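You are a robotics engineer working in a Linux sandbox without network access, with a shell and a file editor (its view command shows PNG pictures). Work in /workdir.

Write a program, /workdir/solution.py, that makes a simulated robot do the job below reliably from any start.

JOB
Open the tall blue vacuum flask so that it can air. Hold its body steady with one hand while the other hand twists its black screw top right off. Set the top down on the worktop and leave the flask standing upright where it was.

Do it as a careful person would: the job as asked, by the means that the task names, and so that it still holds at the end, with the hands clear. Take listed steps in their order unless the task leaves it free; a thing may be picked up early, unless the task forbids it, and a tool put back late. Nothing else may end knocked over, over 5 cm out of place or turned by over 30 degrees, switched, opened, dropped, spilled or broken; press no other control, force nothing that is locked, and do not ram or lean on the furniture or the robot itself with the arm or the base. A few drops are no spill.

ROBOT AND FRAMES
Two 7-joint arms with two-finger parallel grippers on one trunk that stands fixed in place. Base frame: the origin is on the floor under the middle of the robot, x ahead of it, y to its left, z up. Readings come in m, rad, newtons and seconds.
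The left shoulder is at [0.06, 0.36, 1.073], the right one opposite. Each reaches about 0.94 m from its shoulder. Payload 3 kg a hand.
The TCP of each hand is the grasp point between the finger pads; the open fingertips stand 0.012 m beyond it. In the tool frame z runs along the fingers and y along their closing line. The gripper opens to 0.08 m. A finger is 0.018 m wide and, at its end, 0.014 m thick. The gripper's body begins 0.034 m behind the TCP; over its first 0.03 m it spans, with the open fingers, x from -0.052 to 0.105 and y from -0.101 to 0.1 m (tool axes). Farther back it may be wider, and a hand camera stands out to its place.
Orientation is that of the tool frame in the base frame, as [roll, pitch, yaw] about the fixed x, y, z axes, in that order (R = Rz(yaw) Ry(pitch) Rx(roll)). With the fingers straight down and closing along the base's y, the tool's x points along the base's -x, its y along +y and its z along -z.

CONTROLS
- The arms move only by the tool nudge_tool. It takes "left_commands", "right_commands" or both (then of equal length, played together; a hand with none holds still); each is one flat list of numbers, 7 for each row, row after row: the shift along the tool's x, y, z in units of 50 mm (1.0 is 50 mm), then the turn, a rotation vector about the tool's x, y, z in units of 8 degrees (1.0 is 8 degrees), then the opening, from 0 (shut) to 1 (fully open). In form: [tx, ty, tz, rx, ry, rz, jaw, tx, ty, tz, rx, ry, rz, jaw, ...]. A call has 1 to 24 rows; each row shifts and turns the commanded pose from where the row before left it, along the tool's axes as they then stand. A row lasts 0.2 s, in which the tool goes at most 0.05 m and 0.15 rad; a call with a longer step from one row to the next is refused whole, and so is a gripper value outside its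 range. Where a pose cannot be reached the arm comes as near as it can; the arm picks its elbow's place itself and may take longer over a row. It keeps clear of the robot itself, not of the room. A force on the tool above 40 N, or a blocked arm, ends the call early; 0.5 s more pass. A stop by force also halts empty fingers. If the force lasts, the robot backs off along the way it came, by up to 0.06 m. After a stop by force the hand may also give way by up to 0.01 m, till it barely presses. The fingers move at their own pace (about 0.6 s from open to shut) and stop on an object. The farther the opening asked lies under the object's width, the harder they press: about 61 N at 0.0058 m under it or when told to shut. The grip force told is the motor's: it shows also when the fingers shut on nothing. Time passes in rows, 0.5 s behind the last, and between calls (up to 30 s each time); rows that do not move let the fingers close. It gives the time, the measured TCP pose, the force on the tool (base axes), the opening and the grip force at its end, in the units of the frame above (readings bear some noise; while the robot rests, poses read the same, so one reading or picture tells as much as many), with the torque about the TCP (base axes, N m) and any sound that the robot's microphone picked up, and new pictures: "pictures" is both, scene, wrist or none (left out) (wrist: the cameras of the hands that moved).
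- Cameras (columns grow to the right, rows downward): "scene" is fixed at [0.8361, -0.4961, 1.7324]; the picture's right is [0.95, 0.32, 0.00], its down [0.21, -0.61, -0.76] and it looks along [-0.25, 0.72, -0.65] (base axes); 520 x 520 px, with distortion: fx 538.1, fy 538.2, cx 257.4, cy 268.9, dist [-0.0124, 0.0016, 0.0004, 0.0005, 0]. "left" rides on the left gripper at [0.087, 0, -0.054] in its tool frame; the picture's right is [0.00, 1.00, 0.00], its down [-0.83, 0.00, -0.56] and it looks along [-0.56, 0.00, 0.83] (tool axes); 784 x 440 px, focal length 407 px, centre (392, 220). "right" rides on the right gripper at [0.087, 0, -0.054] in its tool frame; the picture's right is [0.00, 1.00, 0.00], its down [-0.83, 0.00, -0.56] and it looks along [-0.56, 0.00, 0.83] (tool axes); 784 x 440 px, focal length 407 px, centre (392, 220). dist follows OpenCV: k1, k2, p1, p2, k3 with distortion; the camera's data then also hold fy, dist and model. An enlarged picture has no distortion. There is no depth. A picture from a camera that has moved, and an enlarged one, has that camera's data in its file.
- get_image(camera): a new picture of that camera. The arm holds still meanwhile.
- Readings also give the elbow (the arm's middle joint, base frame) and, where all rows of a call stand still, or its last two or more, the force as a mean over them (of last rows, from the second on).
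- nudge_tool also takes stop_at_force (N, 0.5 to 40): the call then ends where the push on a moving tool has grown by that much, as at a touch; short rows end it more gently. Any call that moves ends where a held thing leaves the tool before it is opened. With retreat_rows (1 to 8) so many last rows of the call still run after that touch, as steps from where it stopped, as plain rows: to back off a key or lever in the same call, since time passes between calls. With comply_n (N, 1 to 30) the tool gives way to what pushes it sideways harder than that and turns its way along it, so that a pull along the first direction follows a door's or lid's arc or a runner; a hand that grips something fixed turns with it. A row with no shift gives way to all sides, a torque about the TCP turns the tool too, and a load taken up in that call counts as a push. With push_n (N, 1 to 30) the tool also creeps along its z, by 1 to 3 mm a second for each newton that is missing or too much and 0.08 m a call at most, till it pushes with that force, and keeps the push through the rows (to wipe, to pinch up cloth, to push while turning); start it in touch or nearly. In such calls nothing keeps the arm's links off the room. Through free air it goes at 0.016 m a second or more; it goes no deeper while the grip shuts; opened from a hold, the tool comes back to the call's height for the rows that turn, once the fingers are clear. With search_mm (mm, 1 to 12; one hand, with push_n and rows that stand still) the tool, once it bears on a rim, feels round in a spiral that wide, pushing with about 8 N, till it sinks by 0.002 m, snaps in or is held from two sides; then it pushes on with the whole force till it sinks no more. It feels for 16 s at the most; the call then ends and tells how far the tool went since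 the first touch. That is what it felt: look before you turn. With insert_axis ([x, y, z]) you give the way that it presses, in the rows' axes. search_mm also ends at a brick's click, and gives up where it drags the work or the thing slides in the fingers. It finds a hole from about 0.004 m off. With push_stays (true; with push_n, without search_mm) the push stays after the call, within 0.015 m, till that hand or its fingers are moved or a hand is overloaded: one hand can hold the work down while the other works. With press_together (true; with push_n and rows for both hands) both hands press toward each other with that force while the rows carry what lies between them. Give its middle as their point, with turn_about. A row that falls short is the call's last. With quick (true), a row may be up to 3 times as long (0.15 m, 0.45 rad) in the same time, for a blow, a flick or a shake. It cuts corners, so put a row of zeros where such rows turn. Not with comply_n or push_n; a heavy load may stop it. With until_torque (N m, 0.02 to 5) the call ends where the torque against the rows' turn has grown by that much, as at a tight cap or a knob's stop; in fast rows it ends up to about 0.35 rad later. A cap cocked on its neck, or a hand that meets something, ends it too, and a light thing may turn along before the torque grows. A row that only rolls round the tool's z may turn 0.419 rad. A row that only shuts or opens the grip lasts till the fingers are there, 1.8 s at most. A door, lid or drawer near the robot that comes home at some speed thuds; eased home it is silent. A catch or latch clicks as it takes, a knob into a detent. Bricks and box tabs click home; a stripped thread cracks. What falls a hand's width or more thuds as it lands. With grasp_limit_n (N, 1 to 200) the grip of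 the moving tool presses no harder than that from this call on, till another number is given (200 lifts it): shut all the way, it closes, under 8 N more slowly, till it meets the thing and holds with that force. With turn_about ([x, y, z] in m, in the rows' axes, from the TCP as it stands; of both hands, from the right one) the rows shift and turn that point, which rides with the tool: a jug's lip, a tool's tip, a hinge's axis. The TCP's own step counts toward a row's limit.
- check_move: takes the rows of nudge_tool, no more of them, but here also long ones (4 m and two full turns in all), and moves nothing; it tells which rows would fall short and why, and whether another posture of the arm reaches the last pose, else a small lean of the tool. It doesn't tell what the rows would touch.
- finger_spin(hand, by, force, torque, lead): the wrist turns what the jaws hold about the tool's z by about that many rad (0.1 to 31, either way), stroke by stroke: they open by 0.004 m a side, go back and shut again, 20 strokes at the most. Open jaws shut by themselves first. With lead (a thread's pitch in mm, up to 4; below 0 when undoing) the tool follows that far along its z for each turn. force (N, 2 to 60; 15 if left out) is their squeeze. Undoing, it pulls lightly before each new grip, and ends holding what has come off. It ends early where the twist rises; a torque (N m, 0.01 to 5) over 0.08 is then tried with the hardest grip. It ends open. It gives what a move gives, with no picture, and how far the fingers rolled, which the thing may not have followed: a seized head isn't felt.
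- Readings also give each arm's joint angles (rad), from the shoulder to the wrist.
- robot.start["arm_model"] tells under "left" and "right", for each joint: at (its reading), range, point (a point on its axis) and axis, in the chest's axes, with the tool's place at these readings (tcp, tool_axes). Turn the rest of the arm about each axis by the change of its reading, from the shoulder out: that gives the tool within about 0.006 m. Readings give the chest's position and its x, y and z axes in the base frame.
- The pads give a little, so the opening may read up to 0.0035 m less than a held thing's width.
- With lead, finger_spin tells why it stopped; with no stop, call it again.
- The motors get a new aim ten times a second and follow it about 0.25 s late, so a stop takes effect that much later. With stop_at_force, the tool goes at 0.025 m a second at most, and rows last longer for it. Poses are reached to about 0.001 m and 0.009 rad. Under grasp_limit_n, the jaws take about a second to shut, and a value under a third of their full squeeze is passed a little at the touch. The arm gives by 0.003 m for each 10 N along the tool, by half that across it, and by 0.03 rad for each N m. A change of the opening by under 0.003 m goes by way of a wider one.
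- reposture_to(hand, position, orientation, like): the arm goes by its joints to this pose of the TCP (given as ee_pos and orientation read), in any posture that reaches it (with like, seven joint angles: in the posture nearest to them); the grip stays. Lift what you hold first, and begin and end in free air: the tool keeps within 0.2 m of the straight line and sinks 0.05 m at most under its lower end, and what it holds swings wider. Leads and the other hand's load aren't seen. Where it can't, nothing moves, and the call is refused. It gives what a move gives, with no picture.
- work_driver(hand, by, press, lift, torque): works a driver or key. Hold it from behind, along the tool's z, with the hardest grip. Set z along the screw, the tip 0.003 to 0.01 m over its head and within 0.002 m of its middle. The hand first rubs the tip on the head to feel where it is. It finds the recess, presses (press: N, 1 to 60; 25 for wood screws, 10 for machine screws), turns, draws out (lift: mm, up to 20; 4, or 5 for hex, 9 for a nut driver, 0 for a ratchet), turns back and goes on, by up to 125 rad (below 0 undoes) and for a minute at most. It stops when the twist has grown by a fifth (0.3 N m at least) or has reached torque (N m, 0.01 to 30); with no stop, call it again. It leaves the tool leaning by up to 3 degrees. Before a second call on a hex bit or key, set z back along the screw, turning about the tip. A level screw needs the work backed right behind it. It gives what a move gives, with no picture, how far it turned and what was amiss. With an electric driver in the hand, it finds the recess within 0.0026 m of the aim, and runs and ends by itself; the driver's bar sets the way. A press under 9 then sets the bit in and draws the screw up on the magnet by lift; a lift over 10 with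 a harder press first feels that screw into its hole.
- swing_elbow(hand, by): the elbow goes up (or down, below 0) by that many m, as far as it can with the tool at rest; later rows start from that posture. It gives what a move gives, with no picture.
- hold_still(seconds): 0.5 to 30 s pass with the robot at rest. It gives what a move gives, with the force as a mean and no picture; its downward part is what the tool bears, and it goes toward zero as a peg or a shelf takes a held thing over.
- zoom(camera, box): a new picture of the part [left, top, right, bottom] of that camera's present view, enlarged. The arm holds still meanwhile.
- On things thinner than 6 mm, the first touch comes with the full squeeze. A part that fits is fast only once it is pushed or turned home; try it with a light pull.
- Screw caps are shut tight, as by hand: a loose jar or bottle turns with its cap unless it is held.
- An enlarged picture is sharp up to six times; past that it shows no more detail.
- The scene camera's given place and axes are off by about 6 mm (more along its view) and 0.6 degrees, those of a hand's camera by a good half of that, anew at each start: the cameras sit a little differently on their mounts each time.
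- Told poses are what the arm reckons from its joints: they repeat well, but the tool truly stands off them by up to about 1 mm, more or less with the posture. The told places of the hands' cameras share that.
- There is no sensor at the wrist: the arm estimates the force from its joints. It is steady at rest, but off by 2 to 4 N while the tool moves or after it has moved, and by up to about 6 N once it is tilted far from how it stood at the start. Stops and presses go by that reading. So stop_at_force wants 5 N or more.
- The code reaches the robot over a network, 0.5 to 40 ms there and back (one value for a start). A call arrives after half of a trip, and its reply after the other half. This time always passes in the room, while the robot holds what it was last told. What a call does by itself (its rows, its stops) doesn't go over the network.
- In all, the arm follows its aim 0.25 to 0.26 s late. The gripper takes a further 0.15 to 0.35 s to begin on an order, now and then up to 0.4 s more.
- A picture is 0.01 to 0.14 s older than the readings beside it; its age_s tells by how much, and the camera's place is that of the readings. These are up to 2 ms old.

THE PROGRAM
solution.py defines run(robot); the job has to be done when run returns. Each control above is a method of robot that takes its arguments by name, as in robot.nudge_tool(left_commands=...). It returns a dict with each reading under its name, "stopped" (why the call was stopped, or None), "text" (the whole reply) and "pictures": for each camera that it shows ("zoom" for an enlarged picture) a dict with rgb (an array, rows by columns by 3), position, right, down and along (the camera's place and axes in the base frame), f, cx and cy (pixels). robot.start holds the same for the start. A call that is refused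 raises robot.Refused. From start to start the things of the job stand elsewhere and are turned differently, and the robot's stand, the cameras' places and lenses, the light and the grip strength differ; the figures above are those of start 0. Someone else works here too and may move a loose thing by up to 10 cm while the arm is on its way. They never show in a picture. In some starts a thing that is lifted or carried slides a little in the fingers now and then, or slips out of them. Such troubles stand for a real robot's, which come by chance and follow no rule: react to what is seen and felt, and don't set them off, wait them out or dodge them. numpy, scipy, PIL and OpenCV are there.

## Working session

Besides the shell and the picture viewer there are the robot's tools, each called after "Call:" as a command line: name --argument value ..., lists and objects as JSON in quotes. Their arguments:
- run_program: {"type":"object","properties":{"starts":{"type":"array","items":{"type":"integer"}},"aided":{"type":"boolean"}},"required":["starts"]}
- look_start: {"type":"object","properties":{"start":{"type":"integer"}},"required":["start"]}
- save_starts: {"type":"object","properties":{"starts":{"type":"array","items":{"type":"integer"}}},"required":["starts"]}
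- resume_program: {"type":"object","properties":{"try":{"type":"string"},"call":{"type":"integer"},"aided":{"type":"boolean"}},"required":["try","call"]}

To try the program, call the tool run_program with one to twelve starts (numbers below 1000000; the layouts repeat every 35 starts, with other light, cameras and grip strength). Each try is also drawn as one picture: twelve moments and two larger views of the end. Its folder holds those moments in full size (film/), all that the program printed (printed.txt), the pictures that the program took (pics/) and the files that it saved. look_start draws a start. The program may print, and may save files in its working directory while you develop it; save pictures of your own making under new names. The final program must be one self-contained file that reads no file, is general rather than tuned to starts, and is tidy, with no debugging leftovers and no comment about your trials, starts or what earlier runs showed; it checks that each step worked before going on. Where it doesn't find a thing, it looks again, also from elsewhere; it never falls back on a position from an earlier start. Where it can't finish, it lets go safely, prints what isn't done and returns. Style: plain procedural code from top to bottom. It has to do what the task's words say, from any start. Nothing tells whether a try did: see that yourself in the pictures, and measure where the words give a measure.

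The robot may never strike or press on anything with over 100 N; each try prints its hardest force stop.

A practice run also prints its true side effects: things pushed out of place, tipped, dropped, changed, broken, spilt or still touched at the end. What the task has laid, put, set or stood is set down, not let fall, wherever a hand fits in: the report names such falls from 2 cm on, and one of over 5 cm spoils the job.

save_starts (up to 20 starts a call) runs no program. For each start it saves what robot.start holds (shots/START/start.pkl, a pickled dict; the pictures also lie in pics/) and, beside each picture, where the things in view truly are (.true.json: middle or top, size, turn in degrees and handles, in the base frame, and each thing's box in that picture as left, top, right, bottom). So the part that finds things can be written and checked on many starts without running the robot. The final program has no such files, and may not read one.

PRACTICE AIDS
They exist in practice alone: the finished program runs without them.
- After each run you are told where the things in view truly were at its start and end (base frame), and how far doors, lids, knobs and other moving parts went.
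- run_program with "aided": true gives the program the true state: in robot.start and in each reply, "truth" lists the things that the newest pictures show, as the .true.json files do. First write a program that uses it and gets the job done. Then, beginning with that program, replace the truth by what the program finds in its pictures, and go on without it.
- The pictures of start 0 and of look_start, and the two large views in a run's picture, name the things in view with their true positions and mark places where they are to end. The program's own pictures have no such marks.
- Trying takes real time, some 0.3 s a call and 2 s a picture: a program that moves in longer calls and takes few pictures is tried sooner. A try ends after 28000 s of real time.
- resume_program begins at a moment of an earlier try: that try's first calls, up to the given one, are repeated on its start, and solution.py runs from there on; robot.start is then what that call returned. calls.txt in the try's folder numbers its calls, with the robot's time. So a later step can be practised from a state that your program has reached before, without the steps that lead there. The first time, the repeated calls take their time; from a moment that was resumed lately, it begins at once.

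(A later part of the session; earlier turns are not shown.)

```bash
cd /workdir/dev; python3 summ.py 008
```

```text
008_start12 shares [0.74 0.75 0.75] searches 2 pulls 1.9/-8 1.6/-10 2.1/-10 1.4/-10 2.1/-9 1.8/-10 4.6/-1
008_start14 shares [0.83 0.88 0.93] searches 2 pulls 1.8/-8 1.5/-10 1.6/-10 1.5/-9 1.4/-10 2.3/-8 4.7/-4
008_start15 shares [0.41 0.74 0.79] searches 2 pulls 1.9/-8 1.5/-11 2.0/-12 2.4/-9 1.4/-10 1.4/-10 4.8/-1
      81 nudge r set_top_down 129.1 [0.7813, -0.2414, 1.1215] F [-1.6, -1.1, -0.5] w 0.0  heard: thud, thud, thud, thud stopped in row 14 (right hand): the held thing left the tool; the commanded pose is now the measured one
008_start17 shares [0.76 0.88 0.89] searches 2 pulls 1.4/-10 0.9/-10 1.5/-11 1.6/-10 1.8/-10 1.1/-10 4.0/0
008_start2 shares [0.71 0.82 0.85] searches 2 pulls 1.5/-10 1.7/-11 1.4/-11 1.8/-9 1.7/-10 3.0/-10 4.2/-1
008_start21 shares [0.94 0.94 0.94] searches 2 pulls 1.4/-11 1.4/-10 1.5/-10 1.5/-11 1.3/-12 1.4/-8 4.5/-0
008_start23 shares [0.14 0.17 0.17] searches 2 pulls 1.6/-11 1.1/-10 1.3/-9 1.3/-9 1.5/-11 1.4/-9 3.7/-4
      82 nudge r unscrew_top 130.0 [0.7816, -0.118, 1.2299] F [-0.4, 1.7, 1.6] w 0.0  stopped in row 14 (right hand): the held thing left the tool; the commanded pose is now the measured one
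      93 nudge r unscrew_top 143.3 [0.7839, -0.1205, 1.1579] F [-1.1, 2.0, 1.8] w 0.0762  stopped in row 5 (left hand): the held thing left the tool; the commanded pose is now the measured one
      95 nudge r set_top_down 150.6 [0.8023, -0.3086, 1.0484] F [1.5, 1.1, 0.2] w 0.0  heard: thud stopped in row 16 (right hand): the held thing left the tool; the commanded pose is now the measured one
008_start24 shares [0.75 0.78 0.78] searches 2 pulls 1.6/-10 1.3/-10 1.4/-10 1.5/-10 1.5/-10 1.8/-10 4.3/-1
008_start3 shares [0.68 0.88 0.89] searches 2 pulls 1.7/-11 1.7/-10 1.6/-8 1.0/-10 1.3/-8 1.6/-12 4.0/-1
008_start5 shares [0.73 0.83 0.85] searches 2 pulls 1.2/-10 2.1/-10 1.5/-8 1.4/-9 1.9/-11 1.8/-8 5.0/-0
008_start7 shares [0.49 0.5  0.64] searches 2 pulls 1.6/-8 1.6/-10 2.3/-10 1.9/-9 1.8/-10 1.5/-11 4.3/-3
      80 nudge l set_top_down 123.7 [0.831, 0.2447, 1.1921] F [2.3, 0.0, 0.3] w 0.0  heard: thud stopped in row 10 (left hand): the held thing left the tool; the commanded pose is now the measured one
008_start8 shares [0.92 0.94 0.94] searches 2 pulls 2.7/-10 2.7/-9 1.9/-10 2.1/-10 1.7/-8 2.1/-10 4.8/-1
```

```bash
cd /workdir; cat dev/main.py
```

```text
"""Unscrew the black top of the blue vacuum flask and stand it on the worktop.

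The farther hand holds the body from the side. The nearer hand grips the top at a slant and
swings round the flask's axis, stroke by stroke, until a light pull finds the top free.
The flask is barely narrower than the open jaws, so each grip is lined up with the hand's own
camera, whose mount is first measured against the finger pads in its picture.
"""
from types import SimpleNamespace

import cv2
import numpy as np
from scipy.ndimage import distance_transform_edt, map_coordinates
from scipy.optimize import least_squares
from scipy.spatial.transform import Rotation

UP = np.array([0.0, 0.0, 1.0])
SIDE = {"left": 1, "right": -1}
OTHER = {"left": "right", "right": "left"}
OPEN, SHUT = 1.0, 0.0

# Sizes in metres. A profile lists (radius, height) from the foot of the flask or rim of the top.
WORKTOP = 0.9
RADIUS = 0.0378
BODY_PROFILE = [(RADIUS, 0.012), (RADIUS, 0.192)]
TOP_PROFILE = [(0.037, 0.0), (0.037, 0.01), (0.0346, 0.0575), (0.034, 0.0608),
               (0.0321, 0.0635), (0.0294, 0.0654), (0.0261, 0.066)]
TOP_HEIGHT = 0.066
TOP_SEAT = 0.199
NECK_HEIGHT = 0.253
HOLD_HEIGHT = 0.085
RISE_PER_DEGREE = 0.004 / 360

# Outline of one open finger pad in a hand camera's axes (right, down, along).
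PAD = np.array([[50.8, 29.8, 98.5], [40.0, 29.8, 98.5], [40.0, 32.6, 101.1], [40.0, 34.1, 99.9],
                [40.0, 36.8, 104.1], [40.0, 39.5, 105.5], [40.0, 43.0, 105.0], [40.0, 45.6, 102.3],
                [40.0, 45.2, 96.7], [40.0, 48.2, 98.3], [40.0, 51.7, 93.2], [48.1, 51.9, 93.2],
                [48.7, 37.8, 84.0], [49.7, 37.6, 84.0]]) / 1000

# Joint angles near which elbow, wrist and camera all stay above the hand.
HOLD_POSTURE = [0.25, 0.9, 0.3, 1.2, 2.05, 0.7, 0.6]
TWIST_POSTURE = [0.4, 0.4, 0.0, 1.6, -0.5, 0.6, -2.4]


class Unfinished(Exception):
    """A step could not be done."""


# ---------------------------------------------------------------- moving

def measured(bot, hand):
    """The tool's pose as (position, rotation matrix)."""
    return (np.array(bot.now[hand + "_ee_pos"]),
            Rotation.from_euler("xyz", bot.now[hand + "_orientation"]).as_matrix())


def backed(pose, back, up=0.0):
    """The pose drawn back along the fingers and raised."""
    return pose[0] - back * pose[1][:, 2] + up * UP, pose[1]


def tool_axes(heading, pitch):
    """Fingers along a heading and pitched down (degrees), closing level, camera on top."""
    turn = Rotation.from_euler("ZY", [heading, pitch], degrees=True).as_matrix()
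    return turn @ np.array([[0.0, 0.0, 1.0], [0.0, -1.0, 0.0], [1.0, 0.0, 0.0]])


def from_shoulder(bot, hand, place):
    """Level distance and bearing (degrees) of a place from a shoulder."""
    start = bot.robot.start
    way = place - np.add(start["chest position"], start["arm_model"][hand]["point"][0])
    return np.hypot(way[..., 0], way[..., 1]), np.degrees(np.arctan2(way[..., 1], way[..., 0]))


def rows_through(bot, hand, poses, step, turn):
    """Rows that lead from the commanded pose through the given ones."""
    here, axes = bot.aim[hand]
    rows = []
    for there, wanted in poses:
        spin = Rotation.from_matrix(axes.T @ wanted).as_rotvec()
        count = int(max(np.linalg.norm(there - here) / step, np.linalg.norm(spin) / turn)) + 1
        for _ in range(count):
            shift = axes.T @ (there - here) / count
            rows.append([*(shift / 0.05), *(spin / count / np.radians(8)), bot.jaw[hand]])
            axes = axes @ Rotation.from_rotvec(spin / count).as_matrix()
        here = there
    return np.array(rows)


def move(bot, hand, poses, step=0.03, turn=0.1, **options):
    """Go through the poses; returns why the robot stopped early, or None."""
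    rows = rows_through(bot, hand, poses, step, turn)
    for first in range(0, len(rows), 24):
        commands = {hand + "_commands": rows[first:first + 24].ravel().tolist()}
        bot.now.update(bot.robot.nudge_tool(**commands, **options))
        if bot.now["stopped"]:
            bot.aim[hand] = measured(bot, hand)
            return bot.now["stopped"]
    bot.aim[hand] = poses[-1]
    return None


def go(bot, hand, poses, step=0.03, within=0.004, **options):
    """Move through free air and make sure that the tool has arrived."""
    for _ in range(3):
        stop = move(bot, hand, poses, step, **options)
        if stop:
            raise Unfinished(stop)
        miss = np.linalg.norm(measured(bot, hand)[0] - poses[-1][0])
        if miss < within:
            return
        bot.aim[hand], poses = measured(bot, hand), poses[-1:]
    if miss > 0.004:
        raise Unfinished(f"the {hand} hand falls short by {miss:.3f} m")


def reaches(bot, hand, poses):
    """Whether the arm can follow the poses from where it is."""
    rows = rows_through(bot, hand, poses, 0.1, 0.3)
    reply = bot.robot.check_move(**{hand + "_commands": rows.ravel().tolist()})
    return "would fall short" not in reply["text"]


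def set_jaw(bot, hand, jaw):
    """Open or shut the fingers; returns their opening."""
    bot.jaw[hand] = jaw
    move(bot, hand, [bot.aim[hand]])
    if jaw == OPEN:
        bot.aim[hand] = measured(bot, hand)
        if bot.now[hand + "_gripper_width"] < 0.079:
            bot.now.update(bot.robot.hold_still(seconds=1.0))
    return bot.now[hand + "_gripper_width"]


def holds(bot, hand):
    """Whether the fingers are shut on something as wide as the flask or its top."""
    return bot.jaw[hand] == SHUT and 0.064 < bot.now[hand + "_gripper_width"] < 0.078


def solve_joints(bot, hand, pose, joints):
    """Joint angles near the given ones for a pose, and by how much they miss it."""
    model = bot.robot.start["arm_model"][hand]
    low, high = (np.array(model["range"]) + [0.05, -0.05]).T
    low[3] = 0.55
    for _ in range(80):
        turn, shift = np.eye(3), np.array(bot.robot.start["chest position"])
        points, axes = [], []
        for point, axis, angle in zip(np.array(model["point"]), np.array(model["axis"]),
                                      np.subtract(joints, model["at"])):
            points.append(turn @ point + shift)
            axes.append(turn @ axis)
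            turn = turn @ cv2.Rodrigues(axis * angle)[0]
            shift = points[-1] - turn @ point
        tcp = turn @ model["tcp"] + shift
        spin = Rotation.from_matrix(pose[1] @ model["tool_axes"] @ turn.T).as_rotvec()
        miss = np.r_[pose[0] - tcp, 0.3 * spin]
        if np.linalg.norm(miss) < 2e-4:
            break
        jacobian = np.vstack([np.cross(axes, tcp - points).T, 0.3 * np.transpose(axes)])
        change = jacobian.T @ np.linalg.solve(jacobian @ jacobian.T + 1e-4 * np.eye(6), miss)
        joints = np.clip(joints + change * min(1, 0.3 / np.abs(change).max()), low, high)
    return joints, np.linalg.norm(miss)


def reposture(bot, hand, pose, joints):
    """Swing the arm to a pose in free air, in the posture nearest to the joint angles."""
    bot.now.update(bot.robot.reposture_to(
        hand=hand, position=pose[0].tolist(), like=[float(angle) for angle in joints],
        orientation=Rotation.from_matrix(pose[1]).as_euler("xyz").tolist()))
    bot.aim[hand] = measured(bot, hand)
    if bot.now["stopped"]:
        raise Unfinished(bot.now["stopped"])
    bot.aim[hand] = pose


def stand_ready(bot, hand, grip, ready, joints):
    """Bring the hand to the ready pose in a posture from which it can go on to the grip."""
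    for pose in (grip, ((grip[0] + ready[0]) / 2, ready[1]), ready):
        joints, _ = solve_joints(bot, hand, pose, joints)
    reposture(bot, hand, ready, joints)


# ---------------------------------------------------------------- seeing

def camera_axes(picture):
    return np.array([picture["right"], picture["down"], picture["along"]]).T


def pixels(picture, local):
    """Pixel places of points given in the camera's axes."""
    flat = local[..., :2] / np.maximum(local[..., 2:], 1e-3)
    return flat * picture["f"] + [picture["cx"] - 0.5, picture["cy"] - 0.5]


def project(picture, points):
    return pixels(picture, (points - picture["position"]) @ camera_axes(picture))


def sample(image, places):
    """Image values at pixel places; NaN outside the picture."""
    return map_coordinates(image, [places[..., 1], places[..., 0]], order=1, cval=np.nan)


def colours(picture):
    """Smoothed red, green and blue planes; NaN where the hand's own fingers hide the view."""
    rgb = cv2.GaussianBlur(picture["rgb"].astype(np.float32), (0, 0), 0.9)
    for finger in picture.get("fingers", []):
        cv2.fillConvexPoly(rgb, finger, (np.nan,) * 3)
    return np.moveaxis(rgb, 2, 0)


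def darkness(picture):
    return -np.log(colours(picture).mean(axis=0) + 60)


def blueness(picture):
    red, _, blue = colours(picture)
    return (blue - red) / (blue + red + 15)


def along_outline(picture, corners, gap):
    """Points every few pixels along a polygon in the camera's axes, with outward normals."""
    places = pixels(picture, corners)
    sides = np.roll(places, -1, axis=0) - places
    lengths = np.linalg.norm(sides, axis=1) + 1e-9
    starts = np.r_[0, np.cumsum(lengths)]
    stops = np.linspace(0, starts[-1], int(np.clip(starts[-1] / gap, 20, 600)) + 2)[1:-1]
    side = np.searchsorted(starts, stops) - 1
    part = ((stops - starts[side]) / lengths[side])[:, None]
    first, second = corners[side], np.roll(corners, -1, axis=0)[side]
    part = part * first[:, 2:] / (part * first[:, 2:] + (1 - part) * second[:, 2:])
    sense = np.sign(cv2.contourArea(places.astype(np.float32), True))
    return first + part * (second - first), sense * sides[side, ::-1] * [1, -1] / lengths[side, None]


def measure_mount(picture):
    """Shift and roll of the open finger pads from where the told camera would see them."""
    image = darkness(picture)
    pads = [along_outline(picture, PAD * [side, 1, 1], 4) for side in (-1, 1)]
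    points, normals = (np.vstack(part) for part in zip(*pads))
    mount = np.zeros(4)
    for step, shifts, rolls, width in ((0.001, 10, 0, 4), (0.0004, 3, 2, 2), (0.0001, 3, 2, 1)):
        span = np.arange(-shifts, shifts + 1) * step
        roll = np.arange(-rolls, rolls + 1) * step * 15
        trials = mount + np.stack(np.meshgrid(span, span, 2 * span, roll), -1).reshape(-1, 1, 4)
        places = pixels(picture, points + trials[..., :3] + trials[..., 3:] * np.cross(UP, points))
        contrast = sample(image, places - width * normals) - sample(image, places + width * normals)
        scores = np.nan_to_num(np.tanh(contrast / 0.4)).mean(axis=1)
        mount = trials[scores.argmax(), 0]
    return scores.max(), mount


def look(bot, camera, calibrate=False):
    """A new picture; a hand camera's place is corrected for its mount."""
    picture = bot.robot.get_image(camera=camera)["pictures"][camera]
    if camera == "scene":
        return picture
    if calibrate:
        bot.mount[camera] = max(bot.mount[camera], measure_mount(picture), key=lambda m: m[0])
    mount = bot.mount[camera][1]
    axes = camera_axes(picture) @ Rotation.from_rotvec(-mount[3] * UP).as_matrix()
    finger = np.array([[0.037, 0.028, 0.099], [0.057, 0.028, 0.099], [0.09, 0.07, 0.099],
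                       [0.036, 0.07, 0.099]])
    fingers = [pixels(picture, finger * [side, 1, 1] + mount[:3]).astype(np.int32)
               for side in (-1, 1)]
    return dict(picture, position=picture["position"] - axes @ mount[:3], right=axes[:, 0],
                down=axes[:, 1], along=axes[:, 2], fingers=fingers)


def solid(profile):
    """Points on an upright solid of revolution."""
    angles = np.linspace(0, 2 * np.pi, 90, endpoint=False)
    return np.array([(r * np.cos(a), r * np.sin(a), z) for r, z in profile for a in angles])


def silhouette(picture, points, gap=5):
    """Points on the outline of a convex solid, with outward normals in the picture."""
    local = (points - picture["position"]) @ camera_axes(picture)
    hull = cv2.convexHull(pixels(picture, local).astype(np.float32), returnPoints=False)[:, 0]
    outline, normals = along_outline(picture, local[hull], gap)
    return outline @ np.linalg.inv(camera_axes(picture)) + picture["position"], normals


def fit_outline(picture, image, shape, place, contrast, height_doubt, band=(-1.0, 1.0)):
    """Shift a solid until its outline, within a band of heights, lies on falling edges.

    Returns its place and the share of the visible outline that then lies on an edge.
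    """
    height = place[2]
    for reach in (25, 10, 4, 3):
        outline, normals = silhouette(picture, shape + place)
        places, outline = project(picture, outline), outline - place
        offsets = np.arange(-reach - 1.5, reach + 1.6, 0.5)
        across = sample(image, places[:, None] + offsets[:, None] * normals[:, None])
        fall = np.nan_to_num(across[:, :-6] - across[:, 6:])
        edges = places + offsets[3:-3][fall.argmax(axis=1), None] * normals
        seen = (np.isfinite(sample(image, places))
                & (outline[:, 2] > band[0]) & (outline[:, 2] < band[1]))
        used = seen & (fall.max(axis=1) > contrast)
        if used.sum() < 10:
            return place, 0.0

        def misses(trial):
            gaps = (project(picture, outline[used] + trial) - edges[used]) * normals[used]
            return np.r_[gaps.sum(axis=1), np.full(20, (trial[2] - height) / height_doubt)]

        best = least_squares(misses, place, loss="cauchy", f_scale=max(1, reach / 5),
                             x_scale=0.001, bounds=(place - 0.03, place + 0.03))
        place = best.x
    return place, np.sum(np.abs(best.fun[:-20]) < 1.5) / seen.sum()


def fit_body(picture, foot):
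    """The middle of the flask's foot, refined from a nearby guess; None if it is not there."""
    ceiling = min(BODY_PROFILE[1][1], picture["position"][2] - WORKTOP)
    shape = solid([BODY_PROFILE[0], (RADIUS, ceiling)])
    place, share = fit_outline(picture, blueness(picture), shape, foot, 0.04, 0.0003,
                               (0.02, ceiling - 0.005))
    return np.r_[place[:2], WORKTOP] if share > 0.65 else None


def fit_top(picture, rim):
    """The middle of the upright top's rim, refined from a guess; None if it is not there."""
    place, share = fit_outline(picture, darkness(picture), solid(TOP_PROFILE), rim, 0.06, 0.02)
    return place if share > 0.5 else None


def mean_seen(values, least):
    """Mean of each row's visible values; NaN where fewer than that share is visible."""
    count = np.isfinite(values).sum(axis=1)
    return np.nansum(values, axis=1) / np.where(count > least * values.shape[1], count, np.nan)


def worktop_grid(step):
    """Points all over the plane of the worktop in front of the robot."""
    x, y = np.meshgrid(np.arange(0.45, 1.2, step), np.arange(-0.7, 0.7, step), indexing="ij")
    return np.stack([x, y, np.full_like(x, WORKTOP)], axis=-1)


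def search_flask(picture):
    """Where a blue column of the flask's size stands on the worktop; None if none shows."""
    feet = worktop_grid(0.005).reshape(-1, 3)
    toward = (picture["position"] - feet) * [1, 1, 0]
    toward /= np.linalg.norm(toward, axis=1, keepdims=True) + 1e-9
    image = blueness(picture)
    image = np.clip((image - np.nanmedian(image) - 0.12) / 0.15, 0, 1)

    def blue_share(angles, radius, heights, least):
        ways = [np.cos(a) * toward + np.sin(a) * np.cross(UP, toward) for a in np.radians(angles)]
        points = np.stack([feet + radius * way + z * UP for way in ways for z in heights], axis=1)
        return mean_seen(sample(image, project(picture, points)), least)

    heights = np.linspace(0.02, 0.188, 7)
    inside = np.nan_to_num(blue_share((-55, 0, 55), RADIUS, heights, 0.25))
    beside = np.nan_to_num(blue_share((-90, 90), 1.2 * RADIUS, heights, 0.25), nan=1.0)
    ends = np.nan_to_num(blue_share((-30, 0, 30), RADIUS, (0.0, 0.206, 0.215), 0.0))
    scores = inside - beside - 0.3 * ends
    return feet[scores.argmax()] if scores.max() > 0.75 else None


def find_flask(bot, cameras):
    """The flask's rough place; if no camera shows it, the hands look from elsewhere."""
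    for outward in (0.0, 0.12, -0.17):
        for camera in cameras:
            if outward and camera != "scene":
                here, axes = bot.aim[camera]
                move(bot, camera, [(here + [-0.04, outward * SIDE[camera], 0.05], axes)])
            foot = search_flask(look(bot, camera))
            if foot is not None:
                return foot
    raise Unfinished("the flask is nowhere to be seen")


def blur(image, size):
    return cv2.GaussianBlur(image, (0, 0), size)


def worktop_room(pictures):
    """Grid points of the worktop and how far each lies from its edge or from any thing on it.

    Two pictures from different places are laid onto the worktop's plane. Their grain matches
    only where a surface lies in that plane; flat things on it stand out by colour or contrast.
    """
    step = 0.0025
    grid = worktop_grid(step)
    views = np.array([[np.log(sample(plane, project(picture, grid)) + 15)
                       for plane in colours(picture)] for picture in pictures])
    seen = np.isfinite(views).all(axis=(0, 1))
    views = np.where(np.isfinite(views), views, np.nanmedian(views, axis=(2, 3), keepdims=True))
    first, second = (np.tanh((blur(light, 0.7) - blur(light, 2.5)) / 0.02)
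                     for light in views.mean(axis=1))
    match = blur(first * second, 5) / blur((first ** 2 + second ** 2) / 2 + 0.02, 5)
    level = seen & (match > 0.5)
    if not level.any():
        return grid, np.zeros(seen.shape)
    red, green, blue = views[0]
    warm, tint, light = (plane - np.median(plane[level])
                         for plane in (red - blue, green - (red + blue) / 2, green))
    grey = np.clip(128 + 80 * light, 0, 255).astype(np.uint8)
    detail = (grey - cv2.medianBlur(grey, 21).astype(float)) / 80
    bare = (level & (np.abs(blur(warm, 2.5)) < 0.15) & (np.abs(blur(tint, 2.5)) < 0.06)
            & (np.abs(blur(detail, 0.8)) < 0.3))
    return grid, distance_transform_edt(np.pad(bare, 1))[1:-1, 1:-1] * step


# ---------------------------------------------------------------- grips

def body_grip(bot, hand, foot):
    """A level grip on the body, coming from the hand's own side, with the palm just clear."""
    distance, bearing = from_shoulder(bot, hand, foot)
    axes = tool_axes(bearing - SIDE[hand] * np.interp(distance, [0.75, 0.92], [35, 22]), 2)
    return foot + HOLD_HEIGHT * UP - 0.007 * axes[:, 2], axes


def plan_strokes(bot, hand, foot):
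    """The steepest pitch that the reach allows, and the headings of a stroke (degrees)."""
    distance, bearing = from_shoulder(bot, hand, foot)
    inward = np.interp(distance, [0.87, 0.93], [42, 28])
    first, last = sorted([bearing - SIDE[hand] * 16, bearing + SIDE[hand] * inward])
    return SimpleNamespace(first=first, last=last, middle=(first + last) / 2,
                           pitch=np.interp(distance, [0.66, 0.8, 0.88, 0.92], [72, 56, 37, 27]))


def top_grip(rim, heading, pitch):
    """A slanted grip on the upright top, as deep as its edge lets the palm come."""
    short = np.interp(pitch, [27, 35, 70], [0.008, 0.007, 0.001])
    depth = np.interp(pitch, [35, 70], [0.012, 0.017])
    return (rim + (TOP_HEIGHT - depth) * UP - short * tool_axes(heading, 0)[:, 2],
            tool_axes(heading, pitch))


def swing(rim, first, last, pitch, rise=0.0, back=0.0):
    """Poses that carry the grip round the top's axis while it rises."""
    parts = np.linspace(0, 1, int(abs(last - first) / 5) + 2)
    return [backed(top_grip(rim, first + part * (last - first), pitch), back, part * rise)
            for part in parts]


def survey_pose(hand, foot, heading, number):
    """One of a few poses from which a hand sees the worktop on its side of the flask."""
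    ahead, beside = [(-0.1, 0.15), (-0.14, 0.23), (-0.08, 0.28), (-0.05, 0.2)][number]
    return foot + [ahead, SIDE[hand] * beside, 0.38], tool_axes(heading, 45)


# ---------------------------------------------------------------- steps of the job

def spread_arms(bot):
    """Park each hand in front of its own shoulder, where it has room to turn over."""
    for hand in SIDE:
        here, axes = bot.aim[hand]
        go(bot, hand, [(np.array([0.45, 0.4 * SIDE[hand], max(here[2], WORKTOP + 0.42)]), axes)])
        bot.parked[hand] = bot.aim[hand], bot.now[hand + "_joint angles"]


def take_up_places(bot, job):
    """Give each hand its part and bring both near the flask, looking at it."""
    twister = min(SIDE, key=lambda hand: from_shoulder(bot, hand, job.foot)[0])
    if job.twister and from_shoulder(bot, job.twister, job.foot)[0] < 0.87:
        twister = job.twister
    if job.twister not in (None, twister):
        for hand in (job.twister, job.holder):
            reposture(bot, hand, *bot.parked[hand])
    job.twister, job.holder = twister, OTHER[twister]
    body = body_grip(bot, job.holder, job.foot)
    stand_ready(bot, job.holder, body, backed(body, 0.22, 0.11), HOLD_POSTURE)
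    plan = plan_strokes(bot, twister, job.foot)
    top = top_grip(job.foot + TOP_SEAT * UP, plan.middle, plan.pitch)
    stand_ready(bot, twister, top, survey_pose(twister, job.foot, plan.middle, 0), TWIST_POSTURE)


def close_in_on_body(bot, hand, foot):
    """Step up to the flask, looking at each step, and grip it; returns its place or None."""
    for back, step in ((0.15, 0.03), (0.09, 0.02), (0.05, 0.015), (0.0, 0.01)):
        grip = body_grip(bot, hand, foot)
        lined_up = [backed(grip, 0.045)] if back == 0 else []
        go(bot, hand, lined_up + [backed(grip, back)], step, 0.0012 if back < 0.06 else 0.004)
        found = fit_body(look(bot, hand), foot)
        if found is None or np.linalg.norm(found - foot) > 0.004 + 0.15 * back:
            break
        foot = found
    else:
        set_jaw(bot, hand, SHUT)
        if holds(bot, hand):
            return foot
        set_jaw(bot, hand, OPEN)
    go(bot, hand, [backed(grip, 0.16), backed(grip, 0.22, 0.1)], 0.02)
    return None


def hold_flask(bot, job):
    """Find the flask and grip its body; begin again if it has been moved meanwhile."""
    job.foot = find_flask(bot, ["left", "right", "scene"])
    spread_arms(bot)
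    for _ in range(6):
        take_up_places(bot, job)
        picture = look(bot, job.holder, calibrate=True)
        foot = search_flask(picture)
        if foot is not None and np.linalg.norm(foot - job.foot) < 0.04:
            foot = close_in_on_body(bot, job.holder, foot)
            if foot is not None:
                job.foot, job.rim = foot, foot + TOP_SEAT * UP
                job.plan = plan_strokes(bot, job.twister, foot)
                return
        job.foot = find_flask(bot, [job.holder, "scene", job.twister])
    raise Unfinished("the flask's body could not be gripped")


def choose_spots(bot, job):
    """Bare places for the top on the twisting hand's side of the flask, best first."""
    hand, plan = job.twister, job.plan
    pictures = []
    for number in range(4):
        go(bot, hand, [survey_pose(hand, job.foot, plan.middle, number)])
        pictures.append(look(bot, hand, calibrate=True))
        if len(pictures) < 2:
            continue
        grid, room = worktop_room(pictures[-2:])
        ahead, beside = grid[..., 0] - job.foot[0], SIDE[hand] * (grid[..., 1] - job.foot[1])
        reach = 0.67 + 0.225 * np.cos(np.radians(plan.pitch - 23))
        fit = ((room > 0.06) & (beside > 0.18) & (beside < 0.33) & (np.abs(ahead) < 0.12)
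               & (from_shoulder(bot, hand, grid)[0] < reach))
        merit = np.minimum(room, 0.12) - 0.3 * np.hypot(ahead - 0.02, beside - 0.19)
        spots = []
        while fit.any() and len(spots) < 3:
            spots.append(grid[fit][merit[fit].argmax()])
            fit &= np.linalg.norm(grid - spots[-1], axis=-1) > 0.07
        if spots:
            return spots
    raise Unfinished("there is no bare place for the top")


def locate_top(bot, job):
    """Look at the top on the flask's neck; returns whether it is there."""
    plan = job.plan
    for heading, back in ((plan.middle, 0.1), (plan.middle + 15, 0.14), (plan.middle - 15, 0.08)):
        go(bot, job.twister, [backed(top_grip(job.rim, heading, plan.pitch), back, 0.02)])
        rim = fit_top(look(bot, job.twister), job.rim)
        if rim is not None and np.linalg.norm(rim - job.rim) < 0.02:
            job.rim = rim
            return True
    return False


def trim_strokes(bot, job):
    """Shorten the stroke at either end until the arm can follow it."""
    plan = job.plan
    for end in ("first", "last"):
        for heading in np.linspace(getattr(plan, end), plan.middle, 7):
            setattr(plan, end, heading)
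            beyond = heading + 0.1 * (heading - plan.middle)
            if reaches(bot, job.twister, swing(job.rim, plan.middle, beyond, plan.pitch, 0.012)):
                break
    if plan.last - plan.first < 15:
        raise Unfinished("the top is too far away to be turned")


def grip_top(bot, job, coming_from):
    """Swing the open hand to the start of a stroke, line it up on the top and shut it."""
    hand, plan = job.twister, job.plan
    go(bot, hand, swing(job.rim, coming_from, plan.first, plan.pitch, back=0.045), 0.015, 0.0012)
    for back in (0.06, 0.08, None):
        rim = fit_top(look(bot, hand), job.rim)
        if rim is not None and np.linalg.norm(rim - job.rim) < 0.01:
            break
        if back is None:
            raise Unfinished("the top was lost from sight")
        go(bot, hand, [backed(top_grip(job.rim, plan.first, plan.pitch), back)])
    job.rim = rim
    grip = top_grip(rim, plan.first, plan.pitch)
    go(bot, hand, [backed(grip, 0.04), grip], 0.01, 0.002)
    set_jaw(bot, hand, SHUT)
    if not holds(bot, hand):
        raise Unfinished("the fingers missed the top")


def unscrew_top(bot, job):
    """Turn the top anticlockwise until a light pull lifts it, then raise it clear of the neck."""
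    hand, plan = job.twister, job.plan
    heading, stroke = plan.middle, plan.last - plan.first
    for _ in range(int(4 * 360 / stroke)):
        grip_top(bot, job, heading)
        heading = plan.last
        poses = swing(job.rim, plan.first, plan.last, plan.pitch, stroke * RISE_PER_DEGREE)
        stop = move(bot, hand, poses + poses[-1:])
        if not holds(bot, job.holder):
            raise Unfinished("the flask's body left the holding hand")
        if not holds(bot, hand):
            return
        if stop:
            raise Unfinished(stop)
        job.rim = job.rim + stroke * RISE_PER_DEGREE * UP
        height, force = measured(bot, hand)[0][2], bot.now[hand + "_ft_force"][2]
        move(bot, hand, [backed(poses[-1], 0, 0.005)] * 3, 0.002)
        if measured(bot, hand)[0][2] > height + 0.0033 and bot.now[hand + "_ft_force"][2] > force - 6:
            rise = WORKTOP + NECK_HEIGHT + 0.015 - job.rim[2]
            lift = swing(job.rim + 0.015 * UP, plan.last, plan.middle, plan.pitch, rise)
            if not move(bot, hand, lift, 0.008, stop_at_force=10) or not holds(bot, hand):
                return
        move(bot, hand, poses[-1:], 0.005)
        set_jaw(bot, hand, OPEN)
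    raise Unfinished("the top does not come off")


def set_top_down(bot, job):
    """Lower the top onto a bare spot and let go; returns False if it left the fingers before."""
    hand, plan = job.twister, job.plan
    carry_height = bot.aim[hand][0][2]
    for spot in job.spots:
        down = top_grip(spot, plan.middle, plan.pitch)
        over = backed(down, 0, carry_height - down[0][2])
        if not holds(bot, hand):
            return False
        stop = move(bot, hand, [over, backed(down, 0, 0.04)])
        touched = not stop and move(bot, hand, [backed(down, 0, -0.01)], 0.0025, stop_at_force=6)
        if not holds(bot, hand):
            return False
        if touched and measured(bot, hand)[0][2] < down[0][2] + 0.02:
            set_jaw(bot, hand, OPEN)
            go(bot, hand, [backed(bot.aim[hand], 0.04), backed(bot.aim[hand], 0.11, 0.02)], 0.012)
            job.rim = spot
            return True
        move(bot, hand, [backed(bot.aim[hand], 0, carry_height - bot.aim[hand][0][2])])
    raise Unfinished("the top found no footing on the worktop")


def release_flask(bot, job):
    """Open the holding hand and draw it straight back."""
    set_jaw(bot, job.holder, OPEN)
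    grip = bot.aim[job.holder]
    go(bot, job.holder, [backed(grip, 0.05)], 0.01)
    go(bot, job.holder, [backed(grip, 0.1), backed(grip, 0.22, 0.15)])


def run(robot):
    bot = SimpleNamespace(robot=robot, now=dict(robot.start), jaw=dict.fromkeys(SIDE, OPEN))
    bot.aim = {hand: measured(bot, hand) for hand in SIDE}
    bot.parked = {}
    bot.mount = {hand: measure_mount(robot.start["pictures"][hand]) for hand in SIDE}
    job = SimpleNamespace(twister=None, holder=None)
    try:
        hold_flask(bot, job)
        job.spots = choose_spots(bot, job)
        for _ in range(4):
            if not locate_top(bot, job):
                raise Unfinished("the top is not on the flask")
            trim_strokes(bot, job)
            unscrew_top(bot, job)
            if set_top_down(bot, job):
                break
            print("slipped")
            set_jaw(bot, job.twister, OPEN)
        print(fit_top(look(bot, job.twister), job.rim))
        go(bot, job.twister, [backed(bot.aim[job.twister], 0.05, 0.1)])
        release_flask(bot, job)
    except (Unfinished, robot.Refused) as why:
        print("Not done:", why)
```

```bash
cd /workdir; cat dev/wrap.py; cat dev/summ.py; ls runs | tail -30; ls runs/008_start7 runs/008_start7/film | head -80
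```

```text
# ======== development logging
import pickle, inspect, traceback
np.set_printoptions(precision=4, suppress=True, linewidth=200)
def log(*a):
    with open('log.txt', 'a') as f: print(*a, file=f)
def traced(name):
    f = globals()[name]
    def g(*a, **k):
        r = f(*a, **k); log('  =', name, r); return r
    globals()[name] = g
for n in ('fit_outline', 'search_flask', 'measure_mount', 'choose_spots', 'plan_strokes', 'search_top', 'neck_is_bare', 'top_in_hand'):
    if n in globals(): traced(n)
_look = look; CNT = [0]
def look(bot, camera, *a, **k):
    p = _look(bot, camera, *a, **k); CNT[0] += 1
    pickle.dump(dict(p, truth=bot.robot.last.get('truth'), now={k: v for k, v in bot.now.items() if k != 'pictures'}), open(f'look_{CNT[0]:02d}_{camera}_{inspect.stack()[1].function}.pkl', 'wb')); return p
class Spy:
    def __init__(s, r): s.r = r; s.start = r.start; s.Refused = r.Refused; s.n = 0
    def __getattr__(s, name):
        def call(**k):
            who = '/'.join(f.function for f in inspect.stack(0)[1:5] if f.function not in ('move', 'go', 'run', 'g', 'look', '<module>'))
            s.n += 1
            try: r = getattr(s.r, name)(**k)
            except s.Refused as e: log(s.n, 'REFUSED', name, who, e); raise
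            s.last = r
            h = k.get('hand') or ('left' if 'left_commands' in k else 'right')
            if name == 'get_image':
                log(s.n, 'look', k['camera'], who, [(t['centre'], t['yaw'], t['tilt']) for t in r.get('truth') or [] if 'flask' in t['name']])
            elif name == 'check_move': log(s.n, 'check', r['text'])
            else:
                extra = [l for l in r['text'].split('\n') if not l.startswith(('left_', 'right_', 'chest', 'clock')) and 'joints allow' not in l]
                log(s.n, name[:5], h[0], who, r['clock'], r[h + '_ee_pos'], 'F', r[h + '_ft_force'], 'w', r[h + '_gripper_width'], 'q', np.round(r[h + '_joint angles'], 2).tolist(), *extra)
            return r
        return call
_run = run
def run(robot): _run(Spy(robot))
import sys,re,glob,pickle,numpy as np,cv2,main as M
ims=[]
for d in sorted(glob.glob('../runs/'+sys.argv[1]+'*')):
    L=open(d+'/log.txt').read().split('\n')
    sh=[float(re.findall(r'([\d.]+)\)+$',l)[0]) for l in L if 'fit_outline' in l]
    pulls=[]
    for a,b in zip(L,L[1:]):
        if re.search(r'nudge . (unscrew_top|pull\w*/unscrew_top)\S* ',a) and re.search(r'nudge . \S*unscrew_top\S* ',b) and 'set_jaw' not in b:
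            A,B=[[eval(x) for x in re.findall(r'\[[^\]]*\]',l)[:2]] for l in (a,b)]
            if abs(A[0][0]-B[0][0])<.002 and B[0][2]-A[0][2]>0 and B[0][2]-A[0][2]<.01:pulls.append('%.1f/%.0f'%((B[0][2]-A[0][2])*1000,B[1][2]-A[1][2]))
    print(d[8:],'shares',np.round(sorted(sh)[:3],2),'searches',sum('search_flask' in l for l in L),'pulls',*pulls)
    for l in L:
        if re.search('leant|REFUSED|left the tool|fall short|blocked|sound|thud|limit',l):print('     ',re.sub(r'q \[.*?\]','',l)[:260])
    F=sorted(glob.glob(d+'/look*choose_spots.pkl'))
    if len(F)>1:
        P=[pickle.load(open(f,'rb')) for f in F[-2:]];g,room=M.worktop_room(P);uv=M.project(P[0],g).astype(np.float32)
        v=cv2.remap(P[0]['rgb'],uv[...,0],uv[...,1],1);v[room==0,0]=200;v[room>.06,1]=np.minimum(v[room>.06,1],215)+40
        for l in L:
            if '= choose_spots' in l:
                x,y=map(float,re.findall(r'array\(\[ *([-\d.]+) *, *([-\d.]+)',l)[0]);cv2.circle(v,(int((y+.7)/.0025),int((x-.45)/.0025)),15,(0,0,255),2)
                j=int(np.clip((y+.7)/.0025-160,0,240))
        ims.append(cv2.putText(v[:,j:j+320][::-1,::-1,::-1].copy(),d[12:],(3,15),0,.5,(255,255,255)))
while len(ims)%4:ims.append(ims[0]*0)
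cv2.imwrite('a.png',np.vstack([np.hstack(ims[i:i+4]) for i in range(0,len(ims),4)]))
003_start0
004_start13
005_start11
005_start16
005_start18
005_start19
005_start22
005_start4
005_start6
005_start9
006_start0
006_start1
006_start10
006_start6
007_start0
007_start10
007_start20
007_start6
008_start12
008_start14
008_start15
008_start17
008_start2
008_start21
008_start23
008_start24
008_start3
008_start5
008_start7
008_start8
runs/008_start7:
calls.txt
film
film.png
log.txt
look_01_left_find_flask.pkl
look_02_right_hold_flask.pkl
look_03_right_close_in_on_body.pkl
look_04_right_close_in_on_body.pkl
look_05_right_close_in_on_body.pkl
look_06_right_close_in_on_body.pkl
look_07_left_choose_spots.pkl
look_08_left_choose_spots.pkl
look_09_left_locate_top.pkl
look_10_left_grip_top.pkl
look_11_left_grip_top.pkl
look_12_left_grip_top.pkl
look_13_left_grip_top.pkl
look_14_left_grip_top.pkl
look_15_left_grip_top.pkl
look_16_left_grip_top.pkl
look_17_left_locate_top.pkl
look_18_left_locate_top.pkl
look_19_left_locate_top.pkl
pics
printed.txt
solution.py

runs/008_start7/film:
00_0s.png
01_15s.png
02_21s.png
03_35s.png
04_49s.png
05_62s.png
06_69s.png
07_82s.png
08_96s.png
09_110s.png
10_116s.png
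11_130s.png
```

```bash
cd /workdir; for s in 7 15 23; do echo == $s; sed 's/q \[[^]]*\]//' runs/008_start$s/log.txt | awk '$1+0>=73 || f{f=1;print}' | cut -c1-260 | head -34; done
```

```text
== 7
73 nudge l grip_top/unscrew_top 109.7 [0.7981, 0.0729, 1.1895] F [0.3, -0.3, 0.9] w 0.08 
74 look left grip_top/unscrew_top [([0.822, 0.049, 1.027], 3.0, 1), ([0.824, 0.051, 1.136], -12.0, 1)]
  = fit_outline (array([0.8247, 0.0522, 1.1029]), np.float64(0.993006993006993))
75 nudge l grip_top/unscrew_top 111.3 [0.8206, 0.0556, 1.1545] F [0.6, 0.0, -0.6] w 0.08 
76 nudge l set_jaw/grip_top/unscrew_top 113.0 [0.8205, 0.0553, 1.1545] F [-0.1, -1.4, -0.2] w 0.0716 
77 nudge l unscrew_top 116.3 [0.8194, 0.0507, 1.1553] F [-0.9, -0.8, 3.3] w 0.0716 
78 nudge l unscrew_top 117.8 [0.8201, 0.0513, 1.1596] F [-1.6, -0.3, 0.4] w 0.0716 
79 nudge l unscrew_top 121.2 [0.8199, 0.0536, 1.2332] F [0.9, 0.1, 0.5] w 0.0716 
80 nudge l set_top_down 123.7 [0.831, 0.2447, 1.1921] F [2.3, 0.0, 0.3] w 0.0  heard: thud stopped in row 10 (left hand): the held thing left the tool; the commanded pose is now the measured one
81 nudge l set_jaw 125.1 [0.8311, 0.2443, 1.1906] F [0.4, -0.8, 0.7] w 0.0796 
82 nudge l locate_top 127.0 [0.7571, 0.0641, 1.2525] F [1.3, 0.0, -1.1] w 0.0796 
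83 look left locate_top [([0.822, 0.049, 1.027], 3.0, 1), ([0.778, 0.123, 0.937], 20.0, 90)]
  = fit_outline (array([0.8229, 0.0517, 1.0609]), np.float64(0.5))
84 nudge l locate_top 128.2 [0.7313, 0.0433, 1.2842] F [0.1, -0.4, -1.4] w 0.0796 
85 look left locate_top [([0.822, 0.049, 1.027], 3.0, 1), ([0.778, 0.123, 0.937], 20.0, 90)]
  = fit_outline (array([0.8247, 0.0508, 1.0608]), np.float64(0.6376811594202898))
86 nudge l locate_top 130.1 [0.7739, 0.0752, 1.2375] F [-0.1, -0.4, -1.0] w 0.0796 
87 look left locate_top [([0.822, 0.049, 1.027], 3.0, 2), ([0.778, 0.123, 0.937], 20.0, 90)]
  = fit_outline (array([0.8241, 0.0513, 1.0666]), np.float64(0.4880952380952381))
== 15
73 nudge r grip_top/unscrew_top 113.2 [0.7076, -0.0334, 1.1936] F [0.2, -0.7, -0.4] w 0.0799 
74 nudge r grip_top/unscrew_top 113.9 [0.7067, -0.0319, 1.192] F [-0.5, 0.3, -1.0] w 0.0799 
75 look right grip_top/unscrew_top [([0.729, -0.039, 1.027], 89.0, 0), ([0.729, -0.039, 1.136], 74.0, 0)]
  = fit_outline (array([ 0.7285, -0.0384,  1.1024]), np.float64(0.9929078014184397))
76 nudge r grip_top/unscrew_top 115.6 [0.7253, -0.0371, 1.152] F [-0.6, -1.9, 0.4] w 0.0799 
77 nudge r set_jaw/grip_top/unscrew_top 117.5 [0.7253, -0.0371, 1.1521] F [-0.5, -1.6, 0.4] w 0.0729 
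78 nudge r unscrew_top 120.8 [0.7262, -0.039, 1.1521] F [-0.9, 0.0, 0.5] w 0.0729 
79 nudge r unscrew_top 122.3 [0.7262, -0.0394, 1.1569] F [-2.0, 1.0, -0.4] w 0.0729 
80 nudge r unscrew_top 125.9 [0.7261, -0.0386, 1.2321] F [0.1, -0.6, -0.6] w 0.0729 
81 nudge r set_top_down 129.1 [0.7813, -0.2414, 1.1215] F [-1.6, -1.1, -0.5] w 0.0  heard: thud, thud, thud, thud stopped in row 14 (right hand): the held thing left the tool; the commanded pose is now the measured one
82 nudge r set_jaw 130.4 [0.7808, -0.2418, 1.1219] F [-1.2, 0.1, 0.5] w 0.0795 
83 nudge r locate_top 132.8 [0.6815, -0.0492, 1.2621] F [-0.9, 0.2, 0.7] w 0.0795 
84 look right locate_top [([0.729, -0.039, 1.027], 89.0, 0)]
  = fit_outline (array([ 0.7287, -0.0368,  1.0556]), np.float64(0.8243243243243243))
85 nudge r locate_top 134.2 [0.6691, -0.0696, 1.2977] F [0.6, -0.1, -1.3] w 0.0795 
86 look right locate_top [([0.729, -0.039, 1.027], 89.0, 0)]
  = fit_outline (array([ 0.7278, -0.0377,  1.0594]), np.float64(0.7424242424242424))
87 nudge r locate_top 135.9 [0.6896, -0.0371, 1.2445] F [-1.2, -1.7, -0.8] w 0.0795 
88 look right locate_top [([0.729, -0.039, 1.027], 89.0, 0)]
  = fit_outline (array([ 0.7301, -0.0353,  1.0398]), np.float64(0.41333333333333333))
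== 23
73 nudge r unscrew_top 112.6 [0.7839, -0.1189, 1.1539] F [-0.8, -1.9, -6.1] w 0.0729 
74 nudge r unscrew_top 113.3 [0.7833, -0.1191, 1.1525] F [-1.0, -0.8, -0.5] w 0.0729 
75 nudge r set_jaw/unscrew_top 114.5 [0.7836, -0.1187, 1.1521] F [-2.0, 2.3, 0.9] w 0.0799 
76 nudge r grip_top/unscrew_top 118.2 [0.7621, -0.1089, 1.1913] F [-0.4, -0.5, 1.9] w 0.0799 
77 look right grip_top/unscrew_top [([0.788, -0.119, 1.027], 69.0, 1), ([0.787, -0.118, 1.136], 47.0, 1)]
  = fit_outline (array([ 0.7859, -0.1176,  1.102 ]), np.float64(0.9328859060402684))
78 nudge r grip_top/unscrew_top 119.7 [0.783, -0.1172, 1.1529] F [0.3, -0.5, 1.9] w 0.0799 
79 nudge r set_jaw/grip_top/unscrew_top 121.5 [0.7832, -0.1173, 1.153] F [-0.1, -0.4, 1.8] w 0.0726 
80 nudge r unscrew_top 124.8 [0.7832, -0.1196, 1.1529] F [-1.4, -0.5, 4.2] w 0.0726 
81 nudge r unscrew_top 126.3 [0.7834, -0.1199, 1.1566] F [-0.4, 1.7, -0.3] w 0.0726 
82 nudge r unscrew_top 130.0 [0.7816, -0.118, 1.2299] F [-0.4, 1.7, 1.6] w 0.0  stopped in row 14 (right hand): the held thing left the tool; the commanded pose is now the measured one
83 nudge r set_jaw 131.5 [0.7817, -0.119, 1.23] F [0.4, 0.1, 1.3] w 0.0799 
84 nudge r locate_top 132.6 [0.733, -0.1224, 1.2591] F [-0.5, -0.3, 1.6] w 0.0799 
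85 look right locate_top [([0.787, -0.119, 1.027], 69.0, 1), ([0.787, -0.118, 1.136], 96.0, 1)]
  = fit_outline (array([ 0.7857, -0.1189,  1.1017]), np.float64(1.0))
86 check every row is in reach
87 check every row is in reach
88 nudge r grip_top/unscrew_top 135.3 [0.7629, -0.1089, 1.1915] F [0.6, -0.5, 1.9] w 0.0799 
89 look right grip_top/unscrew_top [([0.788, -0.119, 1.027], 69.0, 1), ([0.787, -0.118, 1.136], 96.0, 1)]
  = fit_outline (array([ 0.7862, -0.1183,  1.1023]), np.float64(0.9731543624161074))
90 nudge r grip_top/unscrew_top 136.9 [0.7838, -0.1176, 1.1523] F [-0.3, -0.6, 2.8] w 0.0799 
91 nudge r set_jaw/grip_top/unscrew_top 138.5 [0.7838, -0.1176, 1.1523] F [-0.1, -1.0, 2.5] w 0.0729 
92 nudge r unscrew_top 141.8 [0.7861, -0.1261, 1.1541] F [3.0, -8.8, 1.2] w 0.0713 
93 nudge r unscrew_top 143.3 [0.7839, -0.1205, 1.1579] F [-1.1, 2.0, 1.8] w 0.0762  stopped in row 5 (left hand): the held thing left the tool; the commanded pose is now the measured one
94 nudge r unscrew_top 147.1 [0.7842, -0.119, 1.2325] F [-0.5, -0.7, 0.1] w 0.0739 
95 nudge r set_top_down 150.6 [0.8023, -0.3086, 1.0484] F [1.5, 1.1, 0.2] w 0.0  heard: thud stopped in row 16 (right hand): the held thing left the tool; the commanded pose is now the measured one
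96 nudge r set_jaw 151.9 [0.8021, -0.3079, 1.0502] F [-0.8, -0.1, 2.4] w 0.0799 
97 nudge r locate_top 154.4 [0.7329, -0.1236, 1.2586] F [0.0, -0.2, 0.9] w 0.0799 
98 look right locate_top [([0.821, -0.183, 1.026], 96.0, 0), ([0.821, -0.312, 0.937], 123.0, 90)]
  = fit_outline (array([ 0.7881, -0.126 ,  1.0687]), np.float64(0.1728395061728395))
99 nudge r locate_top 155.6 [0.7176, -0.143, 1.2939] F [-0.1, 0.0, 2.1] w 0.0799 
100 look right locate_top [([0.821, -0.183, 1.026], 96.0, 0), ([0.821, -0.312, 0.937], 123.0, 90)]
  = fit_outline (array([ 0.795 , -0.1208,  1.0868]), np.float64(0.14473684210526316))
101 nudge r locate_top 157.3 [0.7437, -0.1114, 1.2414] F [-0.9, -0.1, 2.4] w 0.0799 
```

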